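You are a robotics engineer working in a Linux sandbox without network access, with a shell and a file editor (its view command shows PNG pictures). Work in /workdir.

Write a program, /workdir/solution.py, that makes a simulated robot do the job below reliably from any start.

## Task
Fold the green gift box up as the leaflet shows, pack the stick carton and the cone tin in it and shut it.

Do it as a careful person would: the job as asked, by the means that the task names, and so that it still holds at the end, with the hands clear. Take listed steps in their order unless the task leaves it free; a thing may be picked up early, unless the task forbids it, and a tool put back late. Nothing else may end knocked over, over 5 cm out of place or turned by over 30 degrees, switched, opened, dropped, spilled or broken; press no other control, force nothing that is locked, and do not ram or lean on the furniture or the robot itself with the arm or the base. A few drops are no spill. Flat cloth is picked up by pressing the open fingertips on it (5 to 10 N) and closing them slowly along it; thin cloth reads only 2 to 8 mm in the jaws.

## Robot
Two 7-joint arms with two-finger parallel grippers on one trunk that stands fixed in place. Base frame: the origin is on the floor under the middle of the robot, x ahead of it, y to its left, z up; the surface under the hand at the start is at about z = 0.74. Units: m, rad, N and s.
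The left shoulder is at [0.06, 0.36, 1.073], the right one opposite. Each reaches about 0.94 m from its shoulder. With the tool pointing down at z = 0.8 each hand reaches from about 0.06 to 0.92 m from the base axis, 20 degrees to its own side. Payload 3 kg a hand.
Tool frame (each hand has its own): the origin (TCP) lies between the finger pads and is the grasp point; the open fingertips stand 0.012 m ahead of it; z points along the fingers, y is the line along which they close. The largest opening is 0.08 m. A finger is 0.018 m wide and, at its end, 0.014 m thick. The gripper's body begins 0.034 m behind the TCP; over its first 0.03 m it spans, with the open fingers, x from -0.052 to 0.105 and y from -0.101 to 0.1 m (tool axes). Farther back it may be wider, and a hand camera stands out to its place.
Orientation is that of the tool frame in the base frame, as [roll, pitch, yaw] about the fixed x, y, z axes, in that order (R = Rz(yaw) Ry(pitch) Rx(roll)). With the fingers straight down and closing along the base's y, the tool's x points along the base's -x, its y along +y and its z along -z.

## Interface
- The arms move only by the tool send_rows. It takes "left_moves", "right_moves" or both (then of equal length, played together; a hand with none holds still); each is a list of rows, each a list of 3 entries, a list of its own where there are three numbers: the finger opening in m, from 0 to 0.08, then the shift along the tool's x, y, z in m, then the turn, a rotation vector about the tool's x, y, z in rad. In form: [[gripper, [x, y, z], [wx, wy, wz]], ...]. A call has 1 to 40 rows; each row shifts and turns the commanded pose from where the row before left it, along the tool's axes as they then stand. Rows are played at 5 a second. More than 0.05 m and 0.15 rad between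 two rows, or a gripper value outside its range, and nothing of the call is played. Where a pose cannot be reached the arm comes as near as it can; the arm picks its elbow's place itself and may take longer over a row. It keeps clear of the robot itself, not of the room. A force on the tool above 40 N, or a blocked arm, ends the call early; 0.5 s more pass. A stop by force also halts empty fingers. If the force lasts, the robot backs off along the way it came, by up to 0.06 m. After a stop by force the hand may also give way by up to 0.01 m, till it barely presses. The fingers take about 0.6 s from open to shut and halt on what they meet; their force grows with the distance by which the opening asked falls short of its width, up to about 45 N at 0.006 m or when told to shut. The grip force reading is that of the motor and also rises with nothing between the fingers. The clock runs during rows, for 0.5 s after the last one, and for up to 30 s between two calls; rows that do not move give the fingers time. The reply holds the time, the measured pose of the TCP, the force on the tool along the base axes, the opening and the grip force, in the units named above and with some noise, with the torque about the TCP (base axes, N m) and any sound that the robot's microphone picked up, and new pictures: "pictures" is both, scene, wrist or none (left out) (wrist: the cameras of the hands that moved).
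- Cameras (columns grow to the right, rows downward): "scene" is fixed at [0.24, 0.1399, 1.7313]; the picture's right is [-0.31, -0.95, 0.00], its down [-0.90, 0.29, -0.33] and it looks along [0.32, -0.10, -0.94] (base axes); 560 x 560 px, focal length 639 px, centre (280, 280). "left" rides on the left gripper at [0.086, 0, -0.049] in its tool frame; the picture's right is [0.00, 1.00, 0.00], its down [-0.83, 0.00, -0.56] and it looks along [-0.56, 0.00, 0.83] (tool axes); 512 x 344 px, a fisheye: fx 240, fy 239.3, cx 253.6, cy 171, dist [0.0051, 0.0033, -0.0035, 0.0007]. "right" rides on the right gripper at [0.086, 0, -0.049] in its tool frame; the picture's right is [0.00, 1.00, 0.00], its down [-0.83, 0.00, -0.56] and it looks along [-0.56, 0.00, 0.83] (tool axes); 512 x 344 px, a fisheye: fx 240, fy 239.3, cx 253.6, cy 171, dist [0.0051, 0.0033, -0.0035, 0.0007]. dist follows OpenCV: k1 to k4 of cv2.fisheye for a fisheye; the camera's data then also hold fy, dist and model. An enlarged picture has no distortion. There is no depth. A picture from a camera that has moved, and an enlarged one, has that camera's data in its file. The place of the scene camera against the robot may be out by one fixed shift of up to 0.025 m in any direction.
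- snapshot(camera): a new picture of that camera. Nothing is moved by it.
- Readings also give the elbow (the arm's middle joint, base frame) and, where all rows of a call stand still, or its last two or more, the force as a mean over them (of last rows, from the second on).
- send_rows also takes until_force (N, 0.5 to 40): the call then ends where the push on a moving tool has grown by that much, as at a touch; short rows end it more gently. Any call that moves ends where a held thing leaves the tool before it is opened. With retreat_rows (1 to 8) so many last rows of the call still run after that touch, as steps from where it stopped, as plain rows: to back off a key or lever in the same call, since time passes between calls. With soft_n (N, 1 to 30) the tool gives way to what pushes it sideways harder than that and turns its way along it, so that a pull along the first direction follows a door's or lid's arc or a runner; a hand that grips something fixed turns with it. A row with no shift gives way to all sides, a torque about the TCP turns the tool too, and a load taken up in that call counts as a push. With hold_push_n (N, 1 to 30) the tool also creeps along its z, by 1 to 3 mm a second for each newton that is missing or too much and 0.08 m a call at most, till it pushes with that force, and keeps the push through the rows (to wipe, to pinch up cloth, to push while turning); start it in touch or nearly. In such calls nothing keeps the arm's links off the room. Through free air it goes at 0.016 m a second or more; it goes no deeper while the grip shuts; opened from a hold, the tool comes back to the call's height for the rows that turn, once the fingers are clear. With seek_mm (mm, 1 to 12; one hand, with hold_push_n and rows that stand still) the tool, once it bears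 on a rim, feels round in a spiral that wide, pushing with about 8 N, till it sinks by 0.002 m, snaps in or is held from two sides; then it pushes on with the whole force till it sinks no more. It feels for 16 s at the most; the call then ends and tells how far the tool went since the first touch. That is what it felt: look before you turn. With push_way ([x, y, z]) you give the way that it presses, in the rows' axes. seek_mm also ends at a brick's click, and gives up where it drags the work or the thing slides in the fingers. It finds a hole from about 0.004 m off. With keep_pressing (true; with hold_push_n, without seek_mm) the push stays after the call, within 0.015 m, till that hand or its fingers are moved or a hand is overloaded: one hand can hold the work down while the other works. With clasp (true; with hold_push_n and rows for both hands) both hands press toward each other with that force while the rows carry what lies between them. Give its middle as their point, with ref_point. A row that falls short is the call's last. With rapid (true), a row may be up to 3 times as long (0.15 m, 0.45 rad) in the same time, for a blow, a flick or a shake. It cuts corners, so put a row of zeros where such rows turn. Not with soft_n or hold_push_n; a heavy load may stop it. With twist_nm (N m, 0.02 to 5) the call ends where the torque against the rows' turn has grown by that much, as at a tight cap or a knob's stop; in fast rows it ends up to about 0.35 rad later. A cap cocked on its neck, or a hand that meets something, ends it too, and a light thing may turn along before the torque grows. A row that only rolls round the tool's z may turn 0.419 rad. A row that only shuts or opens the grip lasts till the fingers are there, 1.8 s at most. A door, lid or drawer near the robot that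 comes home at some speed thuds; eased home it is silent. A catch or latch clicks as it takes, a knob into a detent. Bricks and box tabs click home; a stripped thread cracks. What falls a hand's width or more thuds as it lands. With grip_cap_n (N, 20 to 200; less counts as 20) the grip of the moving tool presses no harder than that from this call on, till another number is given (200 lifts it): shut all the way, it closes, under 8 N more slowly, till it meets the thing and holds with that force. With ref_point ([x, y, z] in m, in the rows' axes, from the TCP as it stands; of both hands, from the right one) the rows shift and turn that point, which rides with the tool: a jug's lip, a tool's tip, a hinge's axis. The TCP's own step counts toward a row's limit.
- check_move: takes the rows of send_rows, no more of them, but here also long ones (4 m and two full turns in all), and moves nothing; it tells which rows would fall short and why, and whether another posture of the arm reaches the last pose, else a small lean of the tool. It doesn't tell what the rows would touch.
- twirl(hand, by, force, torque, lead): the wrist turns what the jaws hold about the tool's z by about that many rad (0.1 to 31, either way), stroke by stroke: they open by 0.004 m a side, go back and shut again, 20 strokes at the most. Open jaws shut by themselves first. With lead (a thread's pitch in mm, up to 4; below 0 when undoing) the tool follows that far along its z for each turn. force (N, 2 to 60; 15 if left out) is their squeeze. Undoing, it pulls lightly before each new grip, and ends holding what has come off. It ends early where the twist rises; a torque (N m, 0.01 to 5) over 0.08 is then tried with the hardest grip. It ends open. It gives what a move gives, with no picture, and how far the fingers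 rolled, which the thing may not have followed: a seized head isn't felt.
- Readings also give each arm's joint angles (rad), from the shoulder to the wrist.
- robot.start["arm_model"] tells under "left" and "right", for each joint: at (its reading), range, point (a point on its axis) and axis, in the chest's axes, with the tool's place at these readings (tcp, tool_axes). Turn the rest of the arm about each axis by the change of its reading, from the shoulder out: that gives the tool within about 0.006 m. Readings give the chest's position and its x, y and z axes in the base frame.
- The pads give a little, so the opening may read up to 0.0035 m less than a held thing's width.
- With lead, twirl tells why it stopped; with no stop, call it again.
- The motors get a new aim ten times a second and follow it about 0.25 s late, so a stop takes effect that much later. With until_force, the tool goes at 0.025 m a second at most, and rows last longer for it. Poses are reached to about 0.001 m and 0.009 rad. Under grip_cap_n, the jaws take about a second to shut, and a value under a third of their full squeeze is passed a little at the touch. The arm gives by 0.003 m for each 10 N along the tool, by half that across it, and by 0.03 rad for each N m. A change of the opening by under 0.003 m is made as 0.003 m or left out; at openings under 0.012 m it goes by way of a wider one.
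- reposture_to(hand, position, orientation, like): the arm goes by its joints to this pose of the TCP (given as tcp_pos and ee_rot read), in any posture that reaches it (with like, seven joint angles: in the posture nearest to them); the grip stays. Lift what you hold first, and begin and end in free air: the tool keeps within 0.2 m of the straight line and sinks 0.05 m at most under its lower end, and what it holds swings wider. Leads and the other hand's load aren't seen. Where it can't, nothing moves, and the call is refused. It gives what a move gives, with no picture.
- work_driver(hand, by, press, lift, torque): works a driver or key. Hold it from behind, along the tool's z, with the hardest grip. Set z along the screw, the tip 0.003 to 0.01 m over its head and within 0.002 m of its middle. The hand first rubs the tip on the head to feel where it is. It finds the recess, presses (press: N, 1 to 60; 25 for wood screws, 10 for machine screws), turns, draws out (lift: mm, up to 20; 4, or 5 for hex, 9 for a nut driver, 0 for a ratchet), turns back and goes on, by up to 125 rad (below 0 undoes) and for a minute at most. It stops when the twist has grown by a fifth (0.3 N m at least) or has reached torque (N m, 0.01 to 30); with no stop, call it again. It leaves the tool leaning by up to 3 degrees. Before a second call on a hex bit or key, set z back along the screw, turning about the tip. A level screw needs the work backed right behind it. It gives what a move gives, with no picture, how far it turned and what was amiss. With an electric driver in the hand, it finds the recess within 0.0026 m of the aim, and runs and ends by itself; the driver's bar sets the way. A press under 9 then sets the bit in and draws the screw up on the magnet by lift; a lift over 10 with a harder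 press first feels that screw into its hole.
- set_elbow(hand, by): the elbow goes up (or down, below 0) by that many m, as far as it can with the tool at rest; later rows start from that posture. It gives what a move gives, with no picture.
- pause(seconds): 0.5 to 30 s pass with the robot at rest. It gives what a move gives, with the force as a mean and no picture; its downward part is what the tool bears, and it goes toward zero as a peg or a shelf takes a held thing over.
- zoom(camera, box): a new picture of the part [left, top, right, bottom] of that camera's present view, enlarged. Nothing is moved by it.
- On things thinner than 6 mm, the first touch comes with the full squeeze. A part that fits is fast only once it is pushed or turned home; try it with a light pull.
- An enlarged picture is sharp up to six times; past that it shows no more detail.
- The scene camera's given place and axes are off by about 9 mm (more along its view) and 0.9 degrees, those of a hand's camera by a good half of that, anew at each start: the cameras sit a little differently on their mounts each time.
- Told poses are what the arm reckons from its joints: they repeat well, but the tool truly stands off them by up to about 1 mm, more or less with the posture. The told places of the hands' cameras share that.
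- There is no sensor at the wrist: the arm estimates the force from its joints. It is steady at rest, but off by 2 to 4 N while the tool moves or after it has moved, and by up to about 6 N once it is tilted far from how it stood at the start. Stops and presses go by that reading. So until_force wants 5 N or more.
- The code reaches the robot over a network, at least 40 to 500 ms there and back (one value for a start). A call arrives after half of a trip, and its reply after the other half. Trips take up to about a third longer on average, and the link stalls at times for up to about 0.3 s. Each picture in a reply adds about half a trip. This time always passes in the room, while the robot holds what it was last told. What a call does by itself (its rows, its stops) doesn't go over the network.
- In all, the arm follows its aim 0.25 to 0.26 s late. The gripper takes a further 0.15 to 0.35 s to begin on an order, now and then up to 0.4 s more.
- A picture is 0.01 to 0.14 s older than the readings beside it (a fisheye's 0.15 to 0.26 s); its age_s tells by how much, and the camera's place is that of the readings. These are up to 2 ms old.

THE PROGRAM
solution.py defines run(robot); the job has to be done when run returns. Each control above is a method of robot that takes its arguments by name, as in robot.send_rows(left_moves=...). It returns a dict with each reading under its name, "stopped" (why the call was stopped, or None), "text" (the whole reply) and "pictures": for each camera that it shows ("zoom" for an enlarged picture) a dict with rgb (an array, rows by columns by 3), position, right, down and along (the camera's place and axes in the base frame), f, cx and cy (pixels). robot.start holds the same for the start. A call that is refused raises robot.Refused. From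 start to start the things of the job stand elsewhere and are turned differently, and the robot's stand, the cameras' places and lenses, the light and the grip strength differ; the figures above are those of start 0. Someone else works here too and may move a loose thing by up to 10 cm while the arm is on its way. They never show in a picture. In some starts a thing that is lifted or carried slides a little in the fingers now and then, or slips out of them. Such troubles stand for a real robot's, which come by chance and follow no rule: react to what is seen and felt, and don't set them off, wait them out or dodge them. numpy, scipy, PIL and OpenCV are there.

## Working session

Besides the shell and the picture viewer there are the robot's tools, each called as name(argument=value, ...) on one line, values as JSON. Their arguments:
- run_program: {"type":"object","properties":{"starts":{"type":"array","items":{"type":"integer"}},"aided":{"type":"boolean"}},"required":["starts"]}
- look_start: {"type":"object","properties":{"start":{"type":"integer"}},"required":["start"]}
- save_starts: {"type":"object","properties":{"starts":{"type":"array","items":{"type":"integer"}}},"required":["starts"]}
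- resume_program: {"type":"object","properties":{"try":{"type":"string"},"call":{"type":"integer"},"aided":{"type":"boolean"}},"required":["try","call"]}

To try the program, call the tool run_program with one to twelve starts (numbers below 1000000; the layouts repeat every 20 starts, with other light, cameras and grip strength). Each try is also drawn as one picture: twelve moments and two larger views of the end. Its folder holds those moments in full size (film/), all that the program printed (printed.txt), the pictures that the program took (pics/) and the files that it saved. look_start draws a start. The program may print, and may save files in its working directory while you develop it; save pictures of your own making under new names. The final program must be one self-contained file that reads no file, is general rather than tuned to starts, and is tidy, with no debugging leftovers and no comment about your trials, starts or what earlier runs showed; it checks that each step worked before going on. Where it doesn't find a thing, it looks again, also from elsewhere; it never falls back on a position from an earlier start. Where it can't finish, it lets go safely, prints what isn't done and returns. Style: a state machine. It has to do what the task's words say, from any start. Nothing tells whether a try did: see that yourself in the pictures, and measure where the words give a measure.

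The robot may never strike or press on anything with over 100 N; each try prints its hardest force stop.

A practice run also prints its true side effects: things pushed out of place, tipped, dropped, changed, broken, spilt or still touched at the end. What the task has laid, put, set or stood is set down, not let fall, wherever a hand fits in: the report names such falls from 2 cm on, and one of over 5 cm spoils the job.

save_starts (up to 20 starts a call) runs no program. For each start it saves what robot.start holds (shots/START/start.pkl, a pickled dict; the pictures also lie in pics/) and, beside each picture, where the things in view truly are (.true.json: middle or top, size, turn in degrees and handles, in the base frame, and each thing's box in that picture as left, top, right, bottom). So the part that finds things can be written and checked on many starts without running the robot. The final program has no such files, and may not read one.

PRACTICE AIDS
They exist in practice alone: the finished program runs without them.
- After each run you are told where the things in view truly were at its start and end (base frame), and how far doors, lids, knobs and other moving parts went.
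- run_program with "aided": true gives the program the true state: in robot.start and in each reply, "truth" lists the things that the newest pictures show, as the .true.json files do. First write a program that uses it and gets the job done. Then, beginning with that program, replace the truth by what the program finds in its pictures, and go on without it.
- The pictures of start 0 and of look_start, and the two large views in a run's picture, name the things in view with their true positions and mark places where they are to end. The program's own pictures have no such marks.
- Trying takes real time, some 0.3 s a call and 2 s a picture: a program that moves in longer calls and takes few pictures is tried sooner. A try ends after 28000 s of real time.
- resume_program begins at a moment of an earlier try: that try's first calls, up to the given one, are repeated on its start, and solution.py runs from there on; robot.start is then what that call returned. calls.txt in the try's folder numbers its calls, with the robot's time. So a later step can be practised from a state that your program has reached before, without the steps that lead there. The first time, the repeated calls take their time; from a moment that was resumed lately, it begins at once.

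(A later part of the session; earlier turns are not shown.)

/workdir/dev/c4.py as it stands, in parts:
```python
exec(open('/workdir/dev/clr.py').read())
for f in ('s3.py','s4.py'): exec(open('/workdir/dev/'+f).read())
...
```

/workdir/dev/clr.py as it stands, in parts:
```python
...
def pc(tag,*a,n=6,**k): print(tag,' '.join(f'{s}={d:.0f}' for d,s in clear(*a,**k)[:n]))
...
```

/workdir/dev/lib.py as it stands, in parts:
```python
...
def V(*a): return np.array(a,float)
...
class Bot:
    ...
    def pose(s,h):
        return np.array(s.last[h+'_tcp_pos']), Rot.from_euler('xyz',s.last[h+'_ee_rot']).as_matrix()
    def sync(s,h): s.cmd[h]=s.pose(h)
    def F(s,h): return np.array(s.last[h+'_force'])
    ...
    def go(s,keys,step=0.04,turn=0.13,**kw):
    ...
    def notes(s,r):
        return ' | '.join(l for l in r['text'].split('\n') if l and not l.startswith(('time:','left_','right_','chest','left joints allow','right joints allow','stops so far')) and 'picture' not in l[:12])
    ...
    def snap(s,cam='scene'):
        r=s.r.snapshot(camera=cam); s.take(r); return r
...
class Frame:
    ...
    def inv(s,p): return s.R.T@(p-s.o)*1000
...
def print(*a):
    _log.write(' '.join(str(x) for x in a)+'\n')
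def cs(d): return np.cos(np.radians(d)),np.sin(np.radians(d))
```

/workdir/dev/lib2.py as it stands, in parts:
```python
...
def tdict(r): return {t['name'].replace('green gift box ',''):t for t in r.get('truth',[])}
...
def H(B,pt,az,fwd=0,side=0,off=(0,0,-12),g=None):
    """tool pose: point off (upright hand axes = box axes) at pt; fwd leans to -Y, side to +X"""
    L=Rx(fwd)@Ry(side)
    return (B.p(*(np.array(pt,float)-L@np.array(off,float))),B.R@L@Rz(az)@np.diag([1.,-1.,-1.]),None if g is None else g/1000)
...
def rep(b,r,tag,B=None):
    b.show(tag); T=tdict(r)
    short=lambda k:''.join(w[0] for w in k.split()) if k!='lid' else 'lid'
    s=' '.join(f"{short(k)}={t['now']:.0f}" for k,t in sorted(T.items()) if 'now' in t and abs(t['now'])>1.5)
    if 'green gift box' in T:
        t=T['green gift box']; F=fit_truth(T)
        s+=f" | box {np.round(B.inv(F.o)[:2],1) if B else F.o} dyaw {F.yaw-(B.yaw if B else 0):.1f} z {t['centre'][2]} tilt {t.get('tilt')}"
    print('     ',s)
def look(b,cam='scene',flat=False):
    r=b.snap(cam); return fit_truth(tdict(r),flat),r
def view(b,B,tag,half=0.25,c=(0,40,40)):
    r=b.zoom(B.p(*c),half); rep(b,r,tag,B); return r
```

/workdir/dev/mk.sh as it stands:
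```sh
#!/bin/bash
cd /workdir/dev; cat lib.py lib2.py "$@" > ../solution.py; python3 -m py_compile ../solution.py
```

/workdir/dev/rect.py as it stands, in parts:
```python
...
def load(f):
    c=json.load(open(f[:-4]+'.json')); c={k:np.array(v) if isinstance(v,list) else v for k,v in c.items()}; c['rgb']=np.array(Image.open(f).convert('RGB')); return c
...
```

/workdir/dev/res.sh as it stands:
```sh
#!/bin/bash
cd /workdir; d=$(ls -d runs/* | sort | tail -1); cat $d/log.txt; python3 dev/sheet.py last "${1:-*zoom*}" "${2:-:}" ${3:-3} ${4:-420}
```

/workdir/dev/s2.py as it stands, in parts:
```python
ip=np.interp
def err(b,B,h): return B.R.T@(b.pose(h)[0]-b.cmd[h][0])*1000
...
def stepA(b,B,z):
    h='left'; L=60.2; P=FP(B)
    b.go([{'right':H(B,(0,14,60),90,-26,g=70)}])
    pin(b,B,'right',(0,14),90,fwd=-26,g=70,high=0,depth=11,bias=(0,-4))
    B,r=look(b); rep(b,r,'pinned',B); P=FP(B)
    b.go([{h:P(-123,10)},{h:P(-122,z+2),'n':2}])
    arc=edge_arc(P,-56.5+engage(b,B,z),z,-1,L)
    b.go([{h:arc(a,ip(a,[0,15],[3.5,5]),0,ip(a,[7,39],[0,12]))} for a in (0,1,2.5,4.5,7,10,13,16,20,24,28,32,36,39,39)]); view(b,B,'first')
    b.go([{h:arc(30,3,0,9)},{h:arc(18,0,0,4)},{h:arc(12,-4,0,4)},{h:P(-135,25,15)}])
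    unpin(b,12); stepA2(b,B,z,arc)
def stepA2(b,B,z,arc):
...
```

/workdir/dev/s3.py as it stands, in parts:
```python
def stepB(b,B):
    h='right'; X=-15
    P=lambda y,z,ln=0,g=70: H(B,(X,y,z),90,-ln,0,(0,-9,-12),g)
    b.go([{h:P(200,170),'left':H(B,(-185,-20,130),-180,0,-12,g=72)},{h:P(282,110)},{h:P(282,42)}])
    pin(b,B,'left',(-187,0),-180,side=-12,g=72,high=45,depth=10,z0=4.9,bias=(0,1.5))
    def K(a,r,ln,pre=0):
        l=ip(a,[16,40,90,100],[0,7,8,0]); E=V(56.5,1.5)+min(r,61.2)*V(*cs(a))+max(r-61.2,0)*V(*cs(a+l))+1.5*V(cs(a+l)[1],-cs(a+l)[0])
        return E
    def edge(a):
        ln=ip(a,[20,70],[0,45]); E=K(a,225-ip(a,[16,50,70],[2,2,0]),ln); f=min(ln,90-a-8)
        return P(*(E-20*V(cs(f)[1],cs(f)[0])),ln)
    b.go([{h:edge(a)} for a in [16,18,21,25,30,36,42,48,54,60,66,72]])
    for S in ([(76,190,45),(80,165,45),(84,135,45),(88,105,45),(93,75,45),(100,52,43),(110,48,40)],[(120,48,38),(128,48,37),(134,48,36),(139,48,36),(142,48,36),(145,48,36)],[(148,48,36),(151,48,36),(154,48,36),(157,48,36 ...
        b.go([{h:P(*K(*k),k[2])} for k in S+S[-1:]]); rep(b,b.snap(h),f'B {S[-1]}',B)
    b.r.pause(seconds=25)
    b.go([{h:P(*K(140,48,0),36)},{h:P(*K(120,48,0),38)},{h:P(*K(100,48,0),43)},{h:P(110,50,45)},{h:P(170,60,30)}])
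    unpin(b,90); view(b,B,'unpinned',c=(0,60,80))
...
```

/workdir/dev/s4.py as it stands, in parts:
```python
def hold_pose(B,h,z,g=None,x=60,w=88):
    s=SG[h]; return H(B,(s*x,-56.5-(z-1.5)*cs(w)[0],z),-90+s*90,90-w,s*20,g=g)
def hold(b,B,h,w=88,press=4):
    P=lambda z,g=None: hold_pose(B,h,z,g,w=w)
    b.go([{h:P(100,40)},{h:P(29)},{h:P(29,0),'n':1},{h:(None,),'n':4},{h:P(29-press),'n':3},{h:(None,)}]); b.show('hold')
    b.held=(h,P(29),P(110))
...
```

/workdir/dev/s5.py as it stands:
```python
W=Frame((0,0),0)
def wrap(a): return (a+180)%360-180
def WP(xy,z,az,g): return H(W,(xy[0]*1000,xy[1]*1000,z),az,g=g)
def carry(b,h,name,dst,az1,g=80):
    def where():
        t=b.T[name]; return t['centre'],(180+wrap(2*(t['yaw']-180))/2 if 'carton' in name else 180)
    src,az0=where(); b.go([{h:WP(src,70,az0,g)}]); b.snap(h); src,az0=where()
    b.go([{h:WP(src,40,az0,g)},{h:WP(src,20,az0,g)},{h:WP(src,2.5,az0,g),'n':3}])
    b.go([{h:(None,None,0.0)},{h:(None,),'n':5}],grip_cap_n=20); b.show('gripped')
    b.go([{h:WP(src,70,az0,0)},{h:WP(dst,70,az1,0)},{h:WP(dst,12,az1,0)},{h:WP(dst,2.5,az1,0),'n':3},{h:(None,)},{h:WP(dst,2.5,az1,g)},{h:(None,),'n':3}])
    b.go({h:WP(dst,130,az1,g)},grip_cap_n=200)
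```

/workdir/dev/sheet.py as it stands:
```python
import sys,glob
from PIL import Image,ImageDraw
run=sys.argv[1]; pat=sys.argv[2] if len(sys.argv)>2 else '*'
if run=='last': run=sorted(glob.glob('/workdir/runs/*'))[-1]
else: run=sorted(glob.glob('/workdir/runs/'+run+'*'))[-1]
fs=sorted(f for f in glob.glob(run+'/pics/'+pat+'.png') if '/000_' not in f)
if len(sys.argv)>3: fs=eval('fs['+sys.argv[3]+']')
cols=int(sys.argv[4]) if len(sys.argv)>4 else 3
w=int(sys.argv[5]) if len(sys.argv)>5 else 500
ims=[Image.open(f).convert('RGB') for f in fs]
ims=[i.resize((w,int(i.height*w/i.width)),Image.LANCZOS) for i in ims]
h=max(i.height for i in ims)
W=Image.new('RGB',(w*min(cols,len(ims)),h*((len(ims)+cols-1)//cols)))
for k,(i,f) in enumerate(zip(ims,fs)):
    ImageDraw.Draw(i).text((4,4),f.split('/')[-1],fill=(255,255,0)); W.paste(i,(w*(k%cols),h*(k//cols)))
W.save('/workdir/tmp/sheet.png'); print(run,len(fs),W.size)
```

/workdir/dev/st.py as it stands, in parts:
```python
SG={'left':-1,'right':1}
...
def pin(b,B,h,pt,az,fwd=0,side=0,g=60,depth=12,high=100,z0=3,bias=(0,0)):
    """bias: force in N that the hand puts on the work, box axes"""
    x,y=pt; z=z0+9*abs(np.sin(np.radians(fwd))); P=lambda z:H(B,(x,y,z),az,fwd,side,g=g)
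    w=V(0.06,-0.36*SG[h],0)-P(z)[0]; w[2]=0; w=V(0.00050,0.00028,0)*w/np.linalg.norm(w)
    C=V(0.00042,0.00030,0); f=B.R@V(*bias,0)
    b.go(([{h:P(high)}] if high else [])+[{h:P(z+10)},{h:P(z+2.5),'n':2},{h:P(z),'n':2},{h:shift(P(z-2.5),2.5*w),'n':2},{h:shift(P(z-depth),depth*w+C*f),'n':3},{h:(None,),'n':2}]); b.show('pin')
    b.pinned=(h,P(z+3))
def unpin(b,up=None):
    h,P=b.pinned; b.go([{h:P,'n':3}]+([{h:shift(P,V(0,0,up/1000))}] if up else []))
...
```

```bash
cd /workdir/runs; cat 040_start3/log.txt | cut -c1-150 | sed -n 8,22p; ls 049_start3/pics | tail; python3 - <<'E'
import json,glob
for f in sorted(glob.glob('/workdir/runs/049_start3/pics/*.true.json'))[-4:]:
    print(f[-22:],{t['name'][15:]:t['now'] for t in json.load(open(f))['things'] if abs(t.get('now',0))>1})
E
```

```text
[A rest] t=99.7 l: e=[0.  0.3 0.3] a=0.1 F=[ 1.4 -0.1 -1.5] w=26.1 r: e=[ 0.5 -0.1  0.4] a=0.3 F=[-1.3 -0.5 -0.5] w=69.8
      bw=15 fw=88 lfe=-13 rfe=-13 | box [ 0.6 -0. ] dyaw -0.1 z 0.756 tilt 15
[pin] t=109.8 l: e=[ 3.4 -1.3  9.9] a=0.1 F=[10.4 -3.9 28.1] w=71.8 r: e=[-0.2  0.5  0.2] a=0.3 F=[-0.6  0.9  0. ] w=69.8
[B (110, 48, 40)] t=115.6 l: e=[ 2.2 -1.2  9.9] a=0.5 F=[ 6.3 -0.5 30.2] w=71.4 r: e=[ 1.  -0.4  0.9] a=0.4 F=[1.9 0.2 0.3] w=69.8
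      bw=104 fw=88 lfe=-13 | box [-0.  -4.6] dyaw -0.2 z 0.742 tilt 0
[B (145, 48, 36)] t=118.4 l: e=[ 2.1 -1.2  9.9] a=0.5 F=[ 6.2 -0.1 30.5] w=71.4 r: e=[1.5 0.4 3.4] a=0.3 F=[ 0.4 -1.9  6.9] w=69.8
      bw=137 fw=88 lbe=-3 lfe=-13 rbe=-3 | box [-0.  -4.8] dyaw -0.2 z 0.741 tilt 0
[B (153, 48, 36)] t=120.6 l: e=[ 2.  -1.2  9.9] a=0.5 F=[ 6.3 -0.1 30.5] w=71.4 r: e=[2.5 0.3 6.2] a=0.3 F=[ 2.5 -1.5 12.9] w=69.8
      bw=142 fw=88 lbe=-11 lfe=-13 rbe=-11 | box [-0.  -4.8] dyaw -0.2 z 0.741 tilt 0
[unpinned] t=151.5 l: e=[ 0.1  0.4 -0. ] a=0.3 F=[ 1.3 -0.4 -3.2] w=71.8 r: e=[ 0.4  0.4 -0.1] a=0.4 F=[-0.8 -0.6 -0.1] w=69.8
      bw=85 fw=88 lbe=-6 lfe=-13 rbe=-6 | box [-0.2 -4.9] dyaw -0.4 z 0.741 tilt 0
[pin] t=159.9 l: e=[ 2.9 -1.2  8.2] a=0.4 F=[ 5.   1.4 21. ] w=71.8 r: e=[0.6 0.3 0.5] a=0.2 F=[1.  1.7 0.6] w=80.0
[ear 1 40] t=164.5 l: e=[ 2.6 -1.3  8.2] a=0.4 F=[ 5.5  1.  21.2] w=71.8 r: e=[ 0.1 -0.2  0.3] a=0.2 F=[ 1.1 -0.1  0.1] w=80.0
      bw=84 fw=88 lbe=-6 lfe=-13 rbe=38 rfe=-13 | box [ 0.2 -0.5] dyaw -0.2 z 0.741 tilt 0
[ear 1 134] t=167.9 l: e=[ 2.5 -1.3  8.2] a=0.4 F=[ 5.   1.5 22.3] w=71.8 r: e=[-0.  -0.8  1. ] a=0.1 F=[ 1.4 -1.   0.7] w=80.0
054_left.json
054_left.png
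057_zoom.json
057_zoom.png
058_scene.json
058_scene.png
064_right.json
064_right.png
067_zoom.json
067_zoom.png
```

View /workdir/runs/049_start3/film.png

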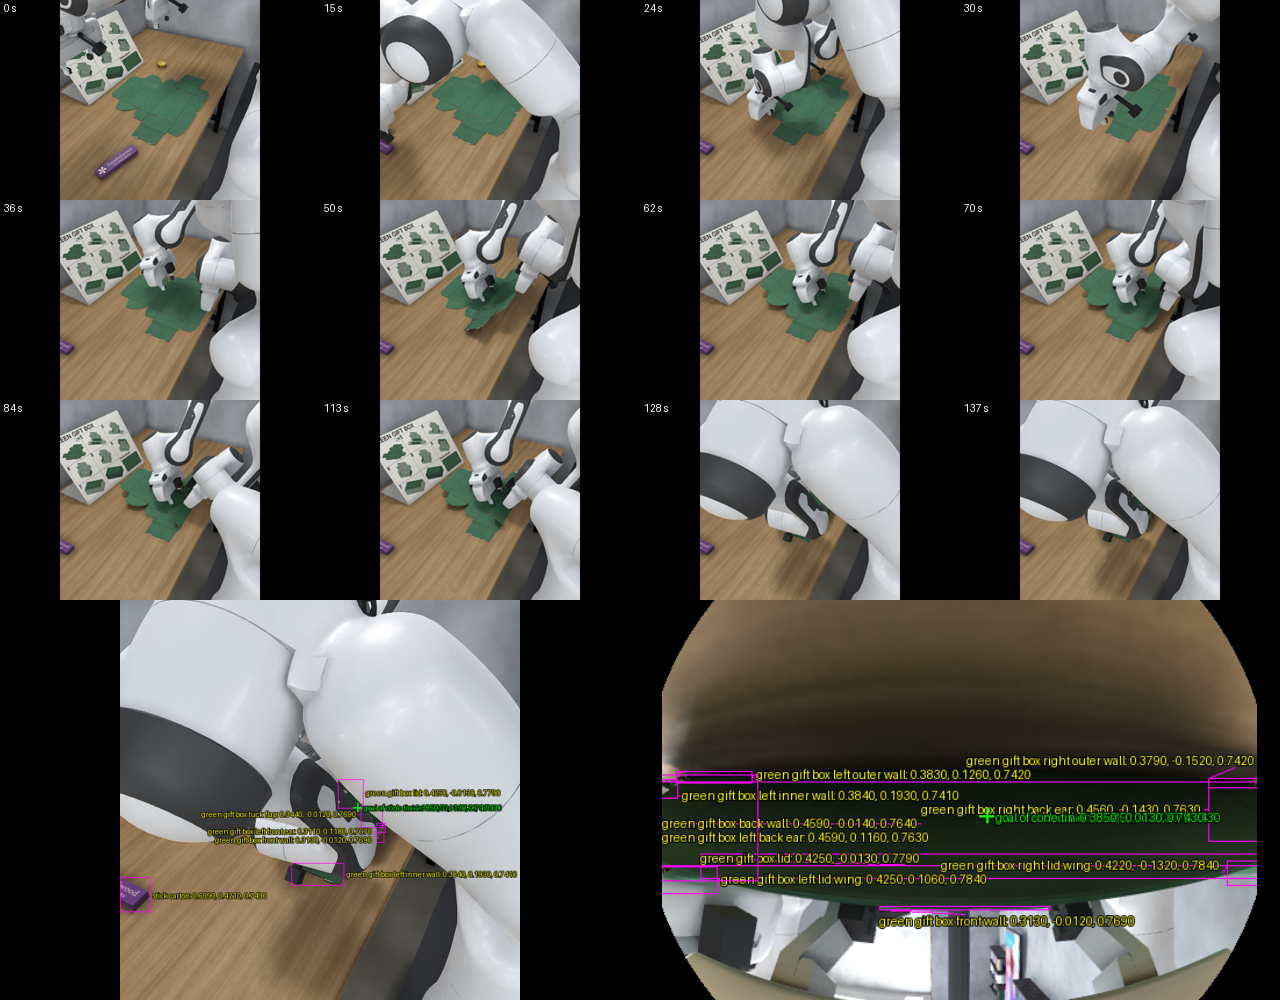

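```bash
cd /workdir/dev; tail -7 ../runs/049_start3/calls.txt; cat > e23.py <<'E'
def run(robot):
    b=Bot(robot); b.strict=True; b.g['right']=0.07; B,r=look(b,'right'); rep(b,r,'s',B); B=Frame((0.3848,-0.0135),-90.6)
    h='right'; X=-15
    P=lambda y,z,ln=0,g=70: H(B,(X,y,z),90,-ln,0,(0,-9,-12),g)
    def K(a,r,ln,pre=0):
        l=ip(a,[16,40,90,100],[0,7,8,0]); E=V(56.5,1.5)+min(r,61.2)*V(*cs(a))+max(r-61.2,0)*V(*cs(a+l))+1.5*V(cs(a+l)[1],-cs(a+l)[0])
        return E
    def edge(a):
        ln=ip(a,[20,70],[0,45]); E=K(a,225-ip(a,[16,50,70],[2,2,0]),ln); f=min(ln,90-a-8)
        return P(*(E-20*V(cs(f)[1],cs(f)[0])),ln)
    def M(tag,ks):
        r=b.go(ks,pictures='wrist'); T=tdict(r); print(tag,{k:T[k]['now'] for k in ('back wall','lid','tuck flap') if k in T},b.F(h),np.round(err(b,B,h),1))
    for S in ([16,18,21],[25,30],[36],[42],[48],[54],[60],[66],[72]): M(S,[{h:edge(a)} for a in S])
    for k in [(76,190,45),(80,165,45),(84,135,45),(88,105,45),(93,75,45),(100,52,43)]: M(k,[{h:P(*K(*k),k[2])}])
E
./mk.sh st.py s2.py s3.py s4.py s5.py e23.py
```

```text
46 123.7 s send_rows
47 127.6 s send_rows
48 130.8 s send_rows
49 133.3 s send_rows
50 133.7 s snapshot
51 135.9 s send_rows
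52 136.2 s zoom
```

resume_program(try="049_start3", call=47, aided=true)

```text
start 3: the program ran to its end; ended at 148 s after 16 calls; force stops 0; side effects: gift mailer back is still touched; gift mailer left inner is still touched; picture: runs/050_start3/film.png
truly, at the start (base frame, m): green gift box middle [0.414, 0.024, 0.741], turned -93.0 degrees; stick carton middle [0.451, 0.382, 0.749], turned -108.0 degrees; green gift box inside top [0.418, 0.023, 0.743], turned -93.0 degrees; cone tin middle [0.603, -0.231, 0.749], turned 101.0 degrees; green gift box right lid wing middle [0.581, -0.104, 0.741], turned to 0.0 degrees (shut 90.0, open 0.0); green gift box right back ear middle [0.493, -0.11, 0.741], turned to 0.0 degrees (shut 90.0, open 0.0); green gift box right outer wall middle [0.407, -0.115, 0.741], turned to 0.0 degrees (shut 90.0, open 0.0); green gift box right wall top middle [0.405, -0.149, 0.741], turned to 0.0 degrees (shut 90.0, open 0.0); green gift box lid middle [0.586, 0.015, 0.741], turned to -0.0 degrees (shut 90.0, open 0.0); green gift box back wall middle [0.501, 0.019, 0.741], turned to -0.0 degrees (shut 90.0, open 0.0); green gift box right inner wall middle [0.404, -0.182, 0.741], turned to 0.0 degrees (shut 90.0, open 0.0); green gift box tuck flap middle [0.668, 0.011, 0.741], turned to -0.0 degrees (shut 90.0, open 0.0); green gift box left lid wing middle [0.593, 0.134, 0.741], turned to 0.0 degrees (shut 90.0, open 0.0); green gift box left back ear middle [0.506, 0.149, 0.741], turned to 0.0 degrees (shut 90.0, open 0.0); leaflet middle [0.818, -0.014, 0.873], turned -94.0 degrees; green gift box left inner wall middle [0.424, 0.23, 0.741], turned to 0.0 degrees (shut 90.0, open 0.0)
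truly, at the end (base frame, m): green gift box middle [0.38, -0.013, 0.742], turned -91.0 degrees; stick carton middle [0.699, 0.421, 0.749], turned 179.0 degrees; green gift box inside top [0.384, -0.013, 0.743], turned -91.0 degrees; cone tin middle [0.603, -0.231, 0.749], turned 101.0 degrees; green gift box left inner wall middle [0.383, 0.193, 0.741], turned to 1.1 degrees (shut 90.0, open 0.0); green gift box left wall top middle [0.383, 0.16, 0.741], turned to -1.0 degrees (shut 90.0, open 0.0); green gift box back wall middle [0.434, -0.014, 0.772], turned to 93.4 degrees (shut 90.0, open 0.0); green gift box left outer wall middle [0.382, 0.126, 0.742], turned to -0.0 degrees (shut 90.0, open 0.0); green gift box lid middle [0.429, -0.014, 0.857], turned to 0.7 degrees (shut 90.0, open 0.0); green gift box left back ear middle [0.437, 0.116, 0.771], turned to 0.1 degrees (shut 90.0, open 0.0); green gift box left front ear middle [0.319, 0.118, 0.77], turned to -12.6 degrees (shut 90.0, open 0.0); green gift box left lid wing middle [0.431, 0.106, 0.858], turned to 0.0 degrees (shut 90.0, open 0.0); green gift box front wall middle [0.322, -0.012, 0.772], turned to 87.1 degrees (shut 90.0, open 0.0); green gift box tuck flap middle [0.422, -0.014, 0.939], turned to 0.4 degrees (shut 90.0, open 0.0); green gift box right back ear middle [0.432, -0.144, 0.771], turned to 0.1 degrees (shut 90.0, open 0.0); green gift box right lid wing middle [0.427, -0.133, 0.858], turned to 0.1 degrees (shut 90.0, open 0.0)
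truly, parts that move: green gift box right lid wing turns from 90 (shut) to 0 (open) degrees: 0 at the start, 0 to 0.1 on the way, 0.1 at the end; green gift box right back ear turns from 90 (shut) to 0 (open) degrees: 0 at the start, 0 to 0.1 on the way, 0.1 at the end; green gift box right outer wall turns from 90 (shut) to 0 (open) degrees: 0 at the start, 0 to 2.9 on the way, 0.2 at the end; green gift box right wall top turns from 90 (shut) to 0 (open) degrees: 0 at the start, 0 to 0 on the way, 0 at the end; green gift box lid turns from 90 (shut) to 0 (open) degrees: -0 at the start, -0.8 to 10.7 on the way, 0.7 at the end; green gift box back wall turns from 90 (shut) to 0 (open) degrees: -0 at the start, -0 to 94.3 on the way, 93.4 at the end; green gift box right inner wall turns from 90 (shut) to 0 (open) degrees: 0 at the start, 0 to 0 on the way, 0 at the end; green gift box tuck flap turns from 90 (shut) to 0 (open) degrees: -0 at the start, -0 to 2.9 on the way, 0.4 at the end
```

```bash
cd /workdir/dev; ./res.sh '*right' 1::2 4 350 | cut -c1-170
```

```text
[s] t=127.6 l: e=[0. 0. 0.] a=0.0 F=[ 9.6 -3.6 32.6] w=72.2 r: e=[0. 0. 0.] a=0.0 F=[-0.2  0.2  0.8] w=69.4 ey=-0.22
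      bw=15 fw=87 lfe=-13 | box [0. 0.] dyaw 0.0 z 0.742 tilt 0
[16, 18, 21] {'back wall': 21.0, 'lid': -0.1, 'tuck flap': 0.0} [ 2.2 -0.3 -0.5] [0.  1.1 0.5]
[25, 30] {'back wall': 29.9, 'lid': 3.3, 'tuck flap': 0.2} [3.4 1.1 2.7] [-0.3  0.2  2. ]
[36] {'back wall': 34.9, 'lid': 5.6, 'tuck flap': 1.1} [3.  0.1 1.6] [-0.6  0.5  1.4]
[42] {'back wall': 39.4, 'lid': 8.4, 'tuck flap': 2.4} [ 3.2 -0.4  2.1] [0.  0.5 1.6]
[48] {'back wall': 44.3, 'lid': 9.9, 'tuck flap': 2.9} [ 3.7 -1.   4.1] [-0.3  0.2  1.9]
[54] {'back wall': 49.8, 'lid': 10.7, 'tuck flap': 2.5} [ 0.4  0.3 -0.7] [-0.1  0.1  0.1]
[60] {'back wall': 56.2, 'lid': 10.3, 'tuck flap': 2.5} [-0.2 -0.5 -0.7] [-0.6 -0.3  0.1]
[66] {'back wall': 62.2, 'lid': 10.2, 'tuck flap': 2.5} [ 0.4 -1.7 -1. ] [0.1 0.5 0.6]
[72] {'back wall': 68.5, 'lid': 9.8, 'tuck flap': 2.5} [ 1.2  0.1 -0.2] [-0.3  0.6 -0.1]
(76, 190, 45) {'back wall': 73.1, 'lid': 9.4, 'tuck flap': 2.4} [-2.1 -0.9 -0.9] [0.  0.3 0. ]
(80, 165, 45) {'back wall': 77.1, 'lid': 9.5, 'tuck flap': 1.3} [ 0.4 -0.7  0.3] [-0.   0.8  0.8]
(84, 135, 45) {'back wall': 82.0, 'lid': 7.3, 'tuck flap': 0.9} [ 0.  -0.1 -0.9] [-0.1  0.8  0.7]
(88, 105, 45) {'back wall': 86.1, 'lid': 6.0, 'tuck flap': 0.6} [ 0.1 -0.4  0.1] [0.2 0.3 0.5]
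(93, 75, 45) {'back wall': 89.4, 'lid': 3.1, 'tuck flap': 0.4} [ 1.1 -1.3 -0.8] [0.6 0.7 0.2]
(100, 52, 43) {'back wall': 94.3, 'lid': 0.7, 'tuck flap': 0.4} [ 3.1 -1.6 -0.7] [ 0.4  0.4 -0.2]
/workdir/runs/050_start3 8 (1400, 470)
```

```bash
cd /workdir/dev; cat > c5.py <<'E'
exec(open('/workdir/dev/clr.py').read())
B=Frame((0.385,-0.02),-90); X=-15
leaf={'leaf':np.array([(x,337+193*t,265*t) for x in np.arange(-210,211,12) for t in np.arange(0,1.01,0.03)])}
P=lambda y,z,ln=0,g=70: H(B,(X,y,z),90,-ln,0,(0,-9,-12),g)
def K(a,r):
    l=ip(a,[20,45,65,95],[0,7,7,0]); return V(56.5,1.5)+min(r,61.2)*V(*cs(a))+max(r-61.2,0)*V(*cs(a+l))+1.5*V(cs(a+l)[1],-cs(a+l)[0]),l
def edge(a):
    ln=ip(a,[16,24,38],[0,20,48]); E,l=K(a,225); f=min(ln,90-a-l)
    return P(*(E-20*V(cs(f)[1],cs(f)[0])),ln),l
pinp=H(B,(-187,0,4),-180,0,-12,g=72)
for a in (16,20,24,28,32,36,38):
    Q,l=edge(a); pc(f'edge {a}',B,{'fw':88,'bw':a,'lid':l},{'right':Q,'left':pinp},lim=40,skip=(('*','tip'),),extra=leaf,n=5)
for a,r,ln in [(42,190,55),(46,176,58),(52,174,58),(58,172,60),(63,160,60),(68,135,58),(74,105,55),(82,75,50),(92,55,45),(100,50,43)]:
    E,l=K(a,r); pc(f'{a} {r}',B,{'fw':88,'bw':a,'lid':l},{'right':P(*E,ln)},lim=40,skip=(('*','tip'),),extra=leaf,n=5)
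E
python3 c5.py
```

```text
edge 16 r.mid+/tf=-2 r.mid-/tf=-2 r.up+/tf=9 r.up-/tf=9 r.cam/leaf=16
edge 20 r.mid+/tf=-2 r.mid-/tf=-2 r.up+/tf=9 r.up-/tf=9 r.cam/leaf=13
edge 24 r.mid+/tf=-2 r.mid-/tf=-2 r.up+/tf=9 r.up-/tf=9 r.cam/leaf=15
edge 28 r.mid+/tf=-1 r.mid-/tf=-1 r.up+/tf=10 r.up-/tf=10 l.mid+/liw=17
edge 32 r.mid+/tf=-1 r.mid-/tf=-1 r.up+/tf=10 r.up-/tf=10 l.mid+/liw=17
edge 36 r.mid+/tf=-1 r.mid-/tf=-1 r.up+/tf=10 r.up-/tf=10 l.mid+/liw=17
edge 38 r.mid+/tf=-1 r.mid-/tf=-1 r.up+/tf=10 r.up-/tf=10 l.mid+/liw=17
42 190 r.mid+/tf=3 r.mid-/tf=3 r.up+/tf=6 r.up-/tf=6 r.body/tf=11
46 176 r.mid+/tf=6 r.mid-/tf=6 r.body/tf=7 r.nub/tf=8 r.up+/tf=10
52 174 r.mid+/tf=7 r.mid-/tf=7 r.nub/tf=9 r.body/tf=12 r.up+/tf=13
58 172 r.mid+/tf=10 r.mid-/tf=10 r.nub/tf=11 r.up+/tf=17 r.up-/tf=17
63 160 r.nub/tf=5 r.mid+/tf=11 r.mid-/tf=11 r.mid+/lid=11 r.mid-/lid=11
68 135 r.nub/tf=5 r.mid+/lid=12 r.mid-/lid=12 r.up+/lid=20 r.up-/lid=20
74 105 r.nub/tf=7 r.nub/lid=8 r.mid+/lid=12 r.mid-/lid=12 r.up+/lid=21
82 75 r.nub/lid=9 r.mid+/lid=12 r.mid-/lid=12 r.up+/lid=22 r.up-/lid=22
92 55 r.nub/lid=12 r.mid+/lid=13 r.mid-/lid=13 r.mid+/bw=14 r.mid-/bw=14
100 50 r.mid+/bw=14 r.mid+/lid=14 r.mid-/bw=14 r.mid-/lid=14 r.cam/table=15
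```

```bash
cd /workdir/dev; python3 - <<'E'
s=open('s2.py').read()
i=s.index('def stepB(b,B):') if 'def stepB' in s else len(s)
s=s[:i].replace("{h:P(-135,25,15)}])\n    unpin","{h:P(-130,20,4)}])\n    unpin")
open('s2.py','w').write(s)
s=open('s3.py').read()
i=s.index('def stepB(b,B):'); j=s.index('EAR=')
new='''def repost(b,h,P,j7=0.0):
    s=SG[h]; r=b.r.reposture_to(hand=h,position=P[0].tolist(),orientation=Rot.from_matrix(P[1]).as_euler('xyz').tolist(),like=[0.1,0.3,0.0,2.3,0.0,0.5,j7])
    b.last=r; b.sync(h); print('repost',b.notes(r),np.round(r[h+'_joint angles'],1),np.round(r[h+'_elbow'],2))
def stepB(b,B):
    h='right'; X=-15
    P=lambda y,z,ln=0,g=70: H(B,(X,y,z),90,-ln,0,(0,-9,-12),g)
    b.go([{h:P(200,170)},{h:P(282,110)},{h:P(282,42)}])
    repost(b,'left',H(B,(-185,-20,130),-180,0,-12,g=72),-1.5)
    pin(b,B,'left',(-187,0),-180,side=-12,g=72,high=45,depth=7,z0=4.9,bias=(0,1.5))
    def K(a,r):
        l=ip(a,[20,45,65,95],[0,7,7,0]); return V(56.5,1.5)+min(r,61.2)*V(*cs(a))+max(r-61.2,0)*V(*cs(a+l))+1.5*V(cs(a+l)[1],-cs(a+l)[0]),l
    def edge(a):
        ln=ip(a,[16,24,38],[0,20,48]); E,l=K(a,224); f=min(ln,90-a-l)
        return P(*(E-20*V(cs(f)[1],cs(f)[0])),ln)
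    T=lambda a,r,ln: {h:P(*K(a,r)[0],ln)}
    b.go([{h:edge(a)} for a in [16,18,20,22,24,26,28,30,32,34,36,38]]+[{**T(*k),'n':2} for k in [(42,190,55),(46,176,58)]]); rep(b,b.snap(h),'46',B)
    b.go([{**T(*k),'n':2} for k in [(51,174,58),(56,172,60),(61,165,60)]]); rep(b,b.snap(h),'61',B)
    b.go([{**T(*k),'n':2} for k in [(65,150,60),(68,135,58),(74,105,55),(82,75,50),(92,55,45),(100,50,43)]]); rep(b,b.snap(h),'100',B)
    for S in ([(110,48,40),(120,48,38),(128,48,37),(134,48,36),(139,48,36),(142,48,36),(145,48,36)],[(148,48,36),(151,48,36),(154,48,36),(157,48,36)]):
        b.go([T(*k) for k in S+S[-1:]]); rep(b,b.snap(h),f'B {S[-1]}',B)
    b.r.pause(seconds=25)
    b.go([T(140,48,36),T(120,48,38),T(100,48,43),{h:P(110,50,45)},{h:P(170,60,30)}])
    unpin(b,90); view(b,B,'unpinned',c=(0,60,80))
'''
open('s3.py','w').write(s[:i]+new+s[j:])
E
cat > e24.py <<'E'
def run(robot):
    b=Bot(robot); b.strict=True; b.g['right']=0.07; B,r=look(b)
    try:
        stepB(b,B); B,r=look(b); print(B.o,B.yaw)
        b.go([{'right':H(B,(210,190,130),45,-10,10,g=80),'left':H(B,(-187,-60,100),-180,0,-15,g=40)},{'right':H(B,(260,110,130),0,-6,20,g=80),'left':hold_pose(B,'left',110,40)}])
        hold(b,B,'left')
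    except Abort: view(b,B,'abort')
E
./mk.sh st.py s2.py s3.py s4.py s5.py e24.py; sed -n 43,45p ../runs/049_start3/calls.txt
```

```text
43 118.0 s send_rows
44 118.4 s zoom
45 118.9 s snapshot
```

resume_program(try="049_start3", call=45, aided=true)

```text
start 3: the program ran to its end; ended at 135 s after 6 calls; force stops 0; side effects: gift mailer flap is still touched; gift mailer left inner is still touched; picture: runs/051_start3/film.png
truly, at the start (base frame, m): green gift box middle [0.414, 0.024, 0.741], turned -93.0 degrees; stick carton middle [0.451, 0.382, 0.749], turned -108.0 degrees; green gift box inside top [0.418, 0.023, 0.743], turned -93.0 degrees; cone tin middle [0.603, -0.231, 0.749], turned 101.0 degrees; green gift box right lid wing middle [0.581, -0.104, 0.741], turned to 0.0 degrees (shut 90.0, open 0.0); green gift box right back ear middle [0.493, -0.11, 0.741], turned to 0.0 degrees (shut 90.0, open 0.0); green gift box right outer wall middle [0.407, -0.115, 0.741], turned to 0.0 degrees (shut 90.0, open 0.0); green gift box right wall top middle [0.405, -0.149, 0.741], turned to 0.0 degrees (shut 90.0, open 0.0); green gift box lid middle [0.586, 0.015, 0.741], turned to -0.0 degrees (shut 90.0, open 0.0); green gift box back wall middle [0.501, 0.019, 0.741], turned to -0.0 degrees (shut 90.0, open 0.0); green gift box right inner wall middle [0.404, -0.182, 0.741], turned to 0.0 degrees (shut 90.0, open 0.0); green gift box tuck flap middle [0.668, 0.011, 0.741], turned to -0.0 degrees (shut 90.0, open 0.0); green gift box left lid wing middle [0.593, 0.134, 0.741], turned to 0.0 degrees (shut 90.0, open 0.0); green gift box left back ear middle [0.506, 0.149, 0.741], turned to 0.0 degrees (shut 90.0,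 open 0.0); leaflet middle [0.818, -0.014, 0.873], turned -94.0 degrees; green gift box left inner wall middle [0.424, 0.23, 0.741], turned to 0.0 degrees (shut 90.0, open 0.0)
truly, at the end (base frame, m): green gift box middle [0.38, -0.013, 0.741], turned -91.0 degrees; stick carton middle [0.699, 0.421, 0.749], turned 179.0 degrees; green gift box inside top [0.384, -0.013, 0.743], turned -91.0 degrees; cone tin middle [0.603, -0.231, 0.749], turned 101.0 degrees; green gift box left wall top middle [0.384, 0.16, 0.741], turned to -0.6 degrees (shut 90.0, open 0.0); green gift box left inner wall middle [0.385, 0.193, 0.741], turned to 0.7 degrees (shut 90.0, open 0.0); green gift box tuck flap middle [0.591, -0.017, 0.866], turned to 0.9 degrees (shut 90.0, open 0.0); green gift box left outer wall middle [0.383, 0.126, 0.741], turned to -0.0 degrees (shut 90.0, open 0.0); green gift box left front ear middle [0.32, 0.118, 0.77], turned to -12.6 degrees (shut 90.0, open 0.0); green gift box left back ear middle [0.463, 0.115, 0.758], turned to 0.1 degrees (shut 90.0, open 0.0); green gift box lid middle [0.529, -0.016, 0.812], turned to 5.4 degrees (shut 90.0, open 0.0); green gift box left lid wing middle [0.531, 0.103, 0.813], turned to 0.0 degrees (shut 90.0, open 0.0); green gift box right lid wing middle [0.527, -0.135, 0.813], turned to 0.1 degrees (shut 90.0, open 0.0); green gift box back wall middle [0.462, -0.015, 0.759], turned to 35.1 degrees (shut 90.0, open 0.0); green gift box front wall middle [0.322, -0.012, 0.772], turned to 87.1 degrees (shut 90.0, open 0.0); leaflet middle [0.818, -0.014, 0.873], turned -94.0 degrees
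truly, parts that move: green gift box right lid wing turns from 90 (shut) to 0 (open) degrees: 0 at the start, 0 to 0.1 on the way, 0.1 at the end; green gift box right back ear turns from 90 (shut) to 0 (open) degrees: 0 at the start, 0 to 0.1 on the way, 0.1 at the end; green gift box right outer wall turns from 90 (shut) to 0 (open) degrees: 0 at the start, 0 to 2.9 on the way, 0.2 at the end; green gift box right wall top turns from 90 (shut) to 0 (open) degrees: 0 at the start, 0 to 0 on the way, 0 at the end; green gift box lid turns from 90 (shut) to 0 (open) degrees: -0 at the start, -0.8 to 5.4 on the way, 5.4 at the end; green gift box back wall turns from 90 (shut) to 0 (open) degrees: -0 at the start, -0 to 50.6 on the way, 35.1 at the end; green gift box right inner wall turns from 90 (shut) to 0 (open) degrees: 0 at the start, 0 to 0 on the way, 0 at the end; green gift box tuck flap turns from 90 (shut) to 0 (open) degrees: -0 at the start, -0 to 0.9 on the way, 0.9 at the end
```

```bash
cd /workdir/dev; ./res.sh '*zoom' : 4 350 | cut -c1-170; d=../runs/$(ls ../runs|tail -1); tail -1 $d/calls.txt; tail -3 $d/joints.txt
```

```text
repost  [ 0.6 -0.2 -0.   2.9  0.5  0.4 -1.5] [0.08 0.35 1.4 ]
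[pin] t=131.3 l: e=[ 2.6 -1.4  6.8] a=0.2 F=[ 4.  -3.4 19.2] w=72.5 r: e=[0.1 0.6 0.1] a=0.1 F=[-0.9 -0.4  0.9] w=69.4 ey=-0.22
NOTE right hand out of reach, approached as far as the arm can: row 12 (row 12: the arm is stretched; short by 0.008 m and 0.07 rad)
[ABORT] t=134.6 l: e=[ 1.7 -1.1  6.7] a=0.5 F=[ 2.4 -0.9 20.2] w=72.5 r: e=[0. 0. 0.] a=0.0 F=[2.2 1.2 1.9] w=69.8 ey=-0.22
[abort] t=134.6 l: e=[ 1.7 -1.1  6.7] a=0.5 F=[ 2.4 -0.9 20.2] w=72.5 r: e=[0. 0. 0.] a=0.0 F=[2.2 1.2 1.9] w=69.8 ey=-0.22
      bw=35 fw=87 lfe=-13 lid=5 | box [ 0.1 -5.2] dyaw -1.0 z 0.741 tilt 0
/workdir/runs/051_start3 1 (350, 350)
51 134.9 s zoom
122.5 l [ 0.27 -0.01  0.88] el [0.1  0.29 1.39] [ 2.   0.  -0.9  2.7 -0.4  0.4  1.4] r [0.68 0.   0.79] el [ 0.32 -0.22  1.21] [ 0.4  0.9  0.1  1.5 -0.1  0.8 -2.6]
131.3 l [0.39 0.18 0.76] el [0.22 0.25 1.34] [ 0.5  0.4  0.1  2.6  1.4  0.1 -2.3] r [0.68 0.   0.79] el [ 0.32 -0.22  1.21] [ 0.4  0.9  0.1  1.5 -0.1  0.8 -2.6]
134.6 l [0.39 0.18 0.76] el [0.22 0.25 1.34] [ 0.5  0.4  0.1  2.6  1.4  0.1 -2.3] r [0.62 0.   0.87] el [ 0.35 -0.22  1.07] [ 0.4  1.3  0.3  0.4  0.1  2.  -2.6]
```

```bash
cd /workdir/dev; python3 - <<'E'
s=open('e23.py').read()
i=s.index('    for S in ([16')
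s=s[:i]+'''    b.cmd[h]=P(282,42)[:2]
    M('72',[{h:edge(a)} for a in [16,18,21,25,30,36,42,48,54,60,66,72]])
    M('84',[{h:P(*K(*k),k[2])} for k in [(76,190,45),(80,165,45),(84,135,45)]])
'''
s=s.replace("B=Frame((0.3848,-0.0135),-90.6)","print(B.o,B.yaw); B=Frame((0.3848,-0.0135),-90.6); print(B.inv(b.pose('right')[0]))")
open('e23.py','w').write(s)
E
./mk.sh st.py s2.py s3.py s4.py s5.py e23.py
```

```text
(no output)
```

resume_program(try="049_start3", call=47, aided=true)

```text
start 3: the program ran to its end; ended at 134 s after 3 calls; force stops 0; side effects: gift mailer lid is still touched; gift mailer left inner is still touched; picture: runs/052_start3/film.png
truly, at the start (base frame, m): green gift box middle [0.414, 0.024, 0.741], turned -93.0 degrees; stick carton middle [0.451, 0.382, 0.749], turned -108.0 degrees; green gift box inside top [0.418, 0.023, 0.743], turned -93.0 degrees; cone tin middle [0.603, -0.231, 0.749], turned 101.0 degrees; green gift box right lid wing middle [0.581, -0.104, 0.741], turned to 0.0 degrees (shut 90.0, open 0.0); green gift box right back ear middle [0.493, -0.11, 0.741], turned to 0.0 degrees (shut 90.0, open 0.0); green gift box right outer wall middle [0.407, -0.115, 0.741], turned to 0.0 degrees (shut 90.0, open 0.0); green gift box right wall top middle [0.405, -0.149, 0.741], turned to 0.0 degrees (shut 90.0, open 0.0); green gift box lid middle [0.586, 0.015, 0.741], turned to -0.0 degrees (shut 90.0, open 0.0); green gift box back wall middle [0.501, 0.019, 0.741], turned to -0.0 degrees (shut 90.0, open 0.0); green gift box right inner wall middle [0.404, -0.182, 0.741], turned to 0.0 degrees (shut 90.0, open 0.0); green gift box tuck flap middle [0.668, 0.011, 0.741], turned to -0.0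 degrees (shut 90.0, open 0.0); green gift box left lid wing middle [0.593, 0.134, 0.741], turned to 0.0 degrees (shut 90.0, open 0.0); green gift box left back ear middle [0.506, 0.149, 0.741], turned to 0.0 degrees (shut 90.0, open 0.0); leaflet middle [0.818, -0.014, 0.873], turned -94.0 degrees; green gift box left inner wall middle [0.424, 0.23, 0.741], turned to 0.0 degrees (shut 90.0, open 0.0)
truly, at the end (base frame, m): green gift box middle [0.381, -0.013, 0.742], turned -91.0 degrees; stick carton middle [0.699, 0.421, 0.749], turned 179.0 degrees; green gift box inside top [0.385, -0.013, 0.743], turned -91.0 degrees; green gift box left inner wall middle [0.384, 0.193, 0.741], turned to 1.1 degrees (shut 90.0, open 0.0); green gift box left wall top middle [0.383, 0.16, 0.741], turned to -1.0 degrees (shut 90.0, open 0.0); green gift box lid middle [0.458, -0.014, 0.839], turned to 60.8 degrees (shut 90.0, open 0.0); green gift box tuck flap middle [0.43, -0.013, 0.916], turned to 1.3 degrees (shut 90.0, open 0.0); green gift box left outer wall middle [0.383, 0.126, 0.742], turned to -0.0 degrees (shut 90.0, open 0.0); green gift box left front ear middle [0.319, 0.117, 0.77], turned to -12.6 degrees (shut 90.0, open 0.0); green gift box left back ear middle [0.458, 0.116, 0.764], turned to 0.1 degrees (shut 90.0, open 0.0); green gift box left lid wing middle [0.46, 0.106, 0.84], turned to 0.0 degrees (shut 90.0, open 0.0); green gift box back wall middle [0.457, -0.014, 0.765], turned to 49.2 degrees (shut 90.0, open 0.0); green gift box right lid wing middle [0.457, -0.133, 0.84], turned to 0.1 degrees (shut 90.0, open 0.0); green gift box front wall middle [0.323, -0.012, 0.772], turned to 87.1 degrees (shut 90.0, open 0.0); green gift box right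 back ear middle [0.455, -0.144, 0.764], turned to 0.1 degrees (shut 90.0, open 0.0); green gift box right outer wall middle [0.379, -0.152, 0.742], turned to 0.2 degrees (shut 90.0, open 0.0)
truly, parts that move: green gift box right lid wing turns from 90 (shut) to 0 (open) degrees: 0 at the start, 0 to 0.1 on the way, 0.1 at the end; green gift box right back ear turns from 90 (shut) to 0 (open) degrees: 0 at the start, 0 to 0.1 on the way, 0.1 at the end; green gift box right outer wall turns from 90 (shut) to 0 (open) degrees: 0 at the start, 0 to 0.3 on the way, 0.2 at the end; green gift box right wall top turns from 90 (shut) to 0 (open) degrees: 0 at the start, 0 to 0 on the way, 0 at the end; green gift box lid turns from 90 (shut) to 0 (open) degrees: -0 at the start, -0.7 to 68.2 on the way, 60.8 at the end; green gift box back wall turns from 90 (shut) to 0 (open) degrees: -0 at the start, -0 to 68.5 on the way, 49.2 at the end; green gift box right inner wall turns from 90 (shut) to 0 (open) degrees: 0 at the start, 0 to 0 on the way, 0 at the end; green gift box tuck flap turns from 90 (shut) to 0 (open) degrees: -0 at the start, -0 to 1.7 on the way, 1.3 at the end
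```

```bash
cd /workdir/dev; ./res.sh '*right' : 4 350 | cut -c1-170
```

```text
[s] t=127.6 l: e=[0. 0. 0.] a=0.0 F=[ 9.6 -3.6 32.6] w=72.2 r: e=[0. 0. 0.] a=0.0 F=[-0.2  0.2  0.8] w=69.4 ey=-0.22
      bw=15 fw=87 lfe=-13 | box [0. 0.] dyaw 0.0 z 0.742 tilt 0
[ 0.3834 -0.013   0.74  ] -90.204617458526
[-16.7392 290.1406  55.2   ]
72 {'back wall': 68.5, 'lid': 10.8, 'tuck flap': 1.7} [-0.6 -1.  -1.1] [-0.7 -0.3  1.6]
84 {'back wall': 43.2, 'lid': 68.2, 'tuck flap': 1.3} [-1.2 -0.6  0.7] [-0.1  0.   1. ]
/workdir/runs/052_start3 3 (1050, 235)
```

```bash
cd /workdir/dev; python3 - <<'E'
s=open('e23.py').read()
i=s.index("    M('72'")
s=s[:i]+'''    def K(a,r):
        l=ip(r,[61,130,200],[0,7,9.5]); return V(56.5,1.5)+min(r,61.2)*V(*cs(a))+max(r-61.2,0)*V(*cs(a+l))+1.5*V(cs(a+l)[1],-cs(a+l)[0])
    def edge(a):
        ln=ip(a,[16,24,72],[0,8,40]); l=ip(a,[18,45],[0,9]); E=V(56.5,1.5)+61.2*V(*cs(a))+163.9*V(*cs(a+l))+1.5*V(cs(a+l)[1],-cs(a+l)[0]); f=min(ln,90-a-l)
        return P(*(E-ip(a,[40,65],[20,30])*V(cs(f)[1],cs(f)[0])),ln)
    T=lambda a,r,ln: {h:P(*K(a,r),ln)}
    M('64',[{h:edge(a)} for a in range(16,65,3)])
    M('85',[T(a,192,ip(a,[64,80],[35,42])) for a in range(68,86,4)])
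    M('104',[T(a,192,42) for a in range(88,105,4)])
    M('slide 150',[T(104,r,42) for r in (180,165,150)])
    M('slide 80',[T(104+(150-r)/30,r,42) for r in (130,105,80)])
    M('slide 48',[T(108,r,42) for r in (64,48)])
'''
open('e23.py','w').write(s)
E
./mk.sh st.py s2.py s3.py s4.py s5.py e23.py
```

```text
(no output)
```

resume_program(try="049_start3", call=47, aided=true)

```text
start 3: the program ran to its end; ended at 142 s after 7 calls; force stops 0; side effects: gift mailer back is still touched; gift mailer left inner is still touched; picture: runs/053_start3/film.png
truly, at the start (base frame, m): green gift box middle [0.414, 0.024, 0.741], turned -93.0 degrees; stick carton middle [0.451, 0.382, 0.749], turned -108.0 degrees; green gift box inside top [0.418, 0.023, 0.743], turned -93.0 degrees; cone tin middle [0.603, -0.231, 0.749], turned 101.0 degrees; green gift box right lid wing middle [0.581, -0.104, 0.741], turned to 0.0 degrees (shut 90.0, open 0.0); green gift box right back ear middle [0.493, -0.11, 0.741], turned to 0.0 degrees (shut 90.0, open 0.0); green gift box right outer wall middle [0.407, -0.115, 0.741], turned to 0.0 degrees (shut 90.0, open 0.0); green gift box right wall top middle [0.405, -0.149, 0.741], turned to 0.0 degrees (shut 90.0, open 0.0); green gift box lid middle [0.586, 0.015, 0.741], turned to -0.0 degrees (shut 90.0, open 0.0); green gift box back wall middle [0.501, 0.019, 0.741], turned to -0.0 degrees (shut 90.0, open 0.0); green gift box right inner wall middle [0.404, -0.182, 0.741], turned to 0.0 degrees (shut 90.0, open 0.0); green gift box tuck flap middle [0.668, 0.011, 0.741], turned to -0.0 degrees (shut 90.0, open 0.0); green gift box left lid wing middle [0.593, 0.134, 0.741], turned to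 0.0 degrees (shut 90.0, open 0.0); green gift box left back ear middle [0.506, 0.149, 0.741], turned to 0.0 degrees (shut 90.0, open 0.0); leaflet middle [0.818, -0.014, 0.873], turned -94.0 degrees; green gift box left inner wall middle [0.424, 0.23, 0.741], turned to 0.0 degrees (shut 90.0, open 0.0)
truly, at the end (base frame, m): green gift box middle [0.381, -0.013, 0.742], turned -91.0 degrees; stick carton middle [0.699, 0.421, 0.749], turned 179.0 degrees; green gift box inside top [0.385, -0.013, 0.743], turned -91.0 degrees; green gift box left inner wall middle [0.384, 0.193, 0.741], turned to 1.1 degrees (shut 90.0, open 0.0); green gift box left wall top middle [0.383, 0.16, 0.741], turned to -1.0 degrees (shut 90.0, open 0.0); green gift box back wall middle [0.431, -0.014, 0.772], turned to 102.0 degrees (shut 90.0, open 0.0); green gift box left outer wall middle [0.383, 0.126, 0.741], turned to -0.0 degrees (shut 90.0, open 0.0); green gift box lid middle [0.413, -0.013, 0.855], turned to 0.1 degrees (shut 90.0, open 0.0); green gift box left back ear middle [0.433, 0.116, 0.77], turned to 0.1 degrees (shut 90.0, open 0.0); green gift box left front ear middle [0.319, 0.117, 0.77], turned to -12.6 degrees (shut 90.0, open 0.0); green gift box front wall middle [0.323, -0.012, 0.772], turned to 87.1 degrees (shut 90.0, open 0.0); green gift box left lid wing middle [0.414, 0.106, 0.855], turned to 0.0 degrees (shut 90.0, open 0.0); green gift box right back ear middle [0.429, -0.143, 0.77], turned to 0.1 degrees (shut 90.0, open 0.0); green gift box tuck flap middle [0.395, -0.013, 0.935], turned to 0.5 degrees (shut 90.0, open 0.0); green gift box right lid wing middle [0.411, -0.133, 0.856], turned to 0.1 degrees (shut 90.0, open 0.0); green gift box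 right outer wall middle [0.379, -0.152, 0.742], turned to 0.2 degrees (shut 90.0, open 0.0)
truly, parts that move: green gift box right lid wing turns from 90 (shut) to 0 (open) degrees: 0 at the start, 0 to 0.1 on the way, 0.1 at the end; green gift box right back ear turns from 90 (shut) to 0 (open) degrees: 0 at the start, 0 to 0.1 on the way, 0.1 at the end; green gift box right outer wall turns from 90 (shut) to 0 (open) degrees: 0 at the start, 0 to 0.2 on the way, 0.2 at the end; green gift box right wall top turns from 90 (shut) to 0 (open) degrees: 0 at the start, 0 to 0 on the way, 0 at the end; green gift box lid turns from 90 (shut) to 0 (open) degrees: -0 at the start, -0.7 to 11.5 on the way, 0.1 at the end; green gift box back wall turns from 90 (shut) to 0 (open) degrees: -0 at the start, -0 to 103.4 on the way, 102 at the end; green gift box right inner wall turns from 90 (shut) to 0 (open) degrees: 0 at the start, 0 to 0 on the way, 0 at the end; green gift box tuck flap turns from 90 (shut) to 0 (open) degrees: -0 at the start, -0 to 1.9 on the way, 0.5 at the end
```

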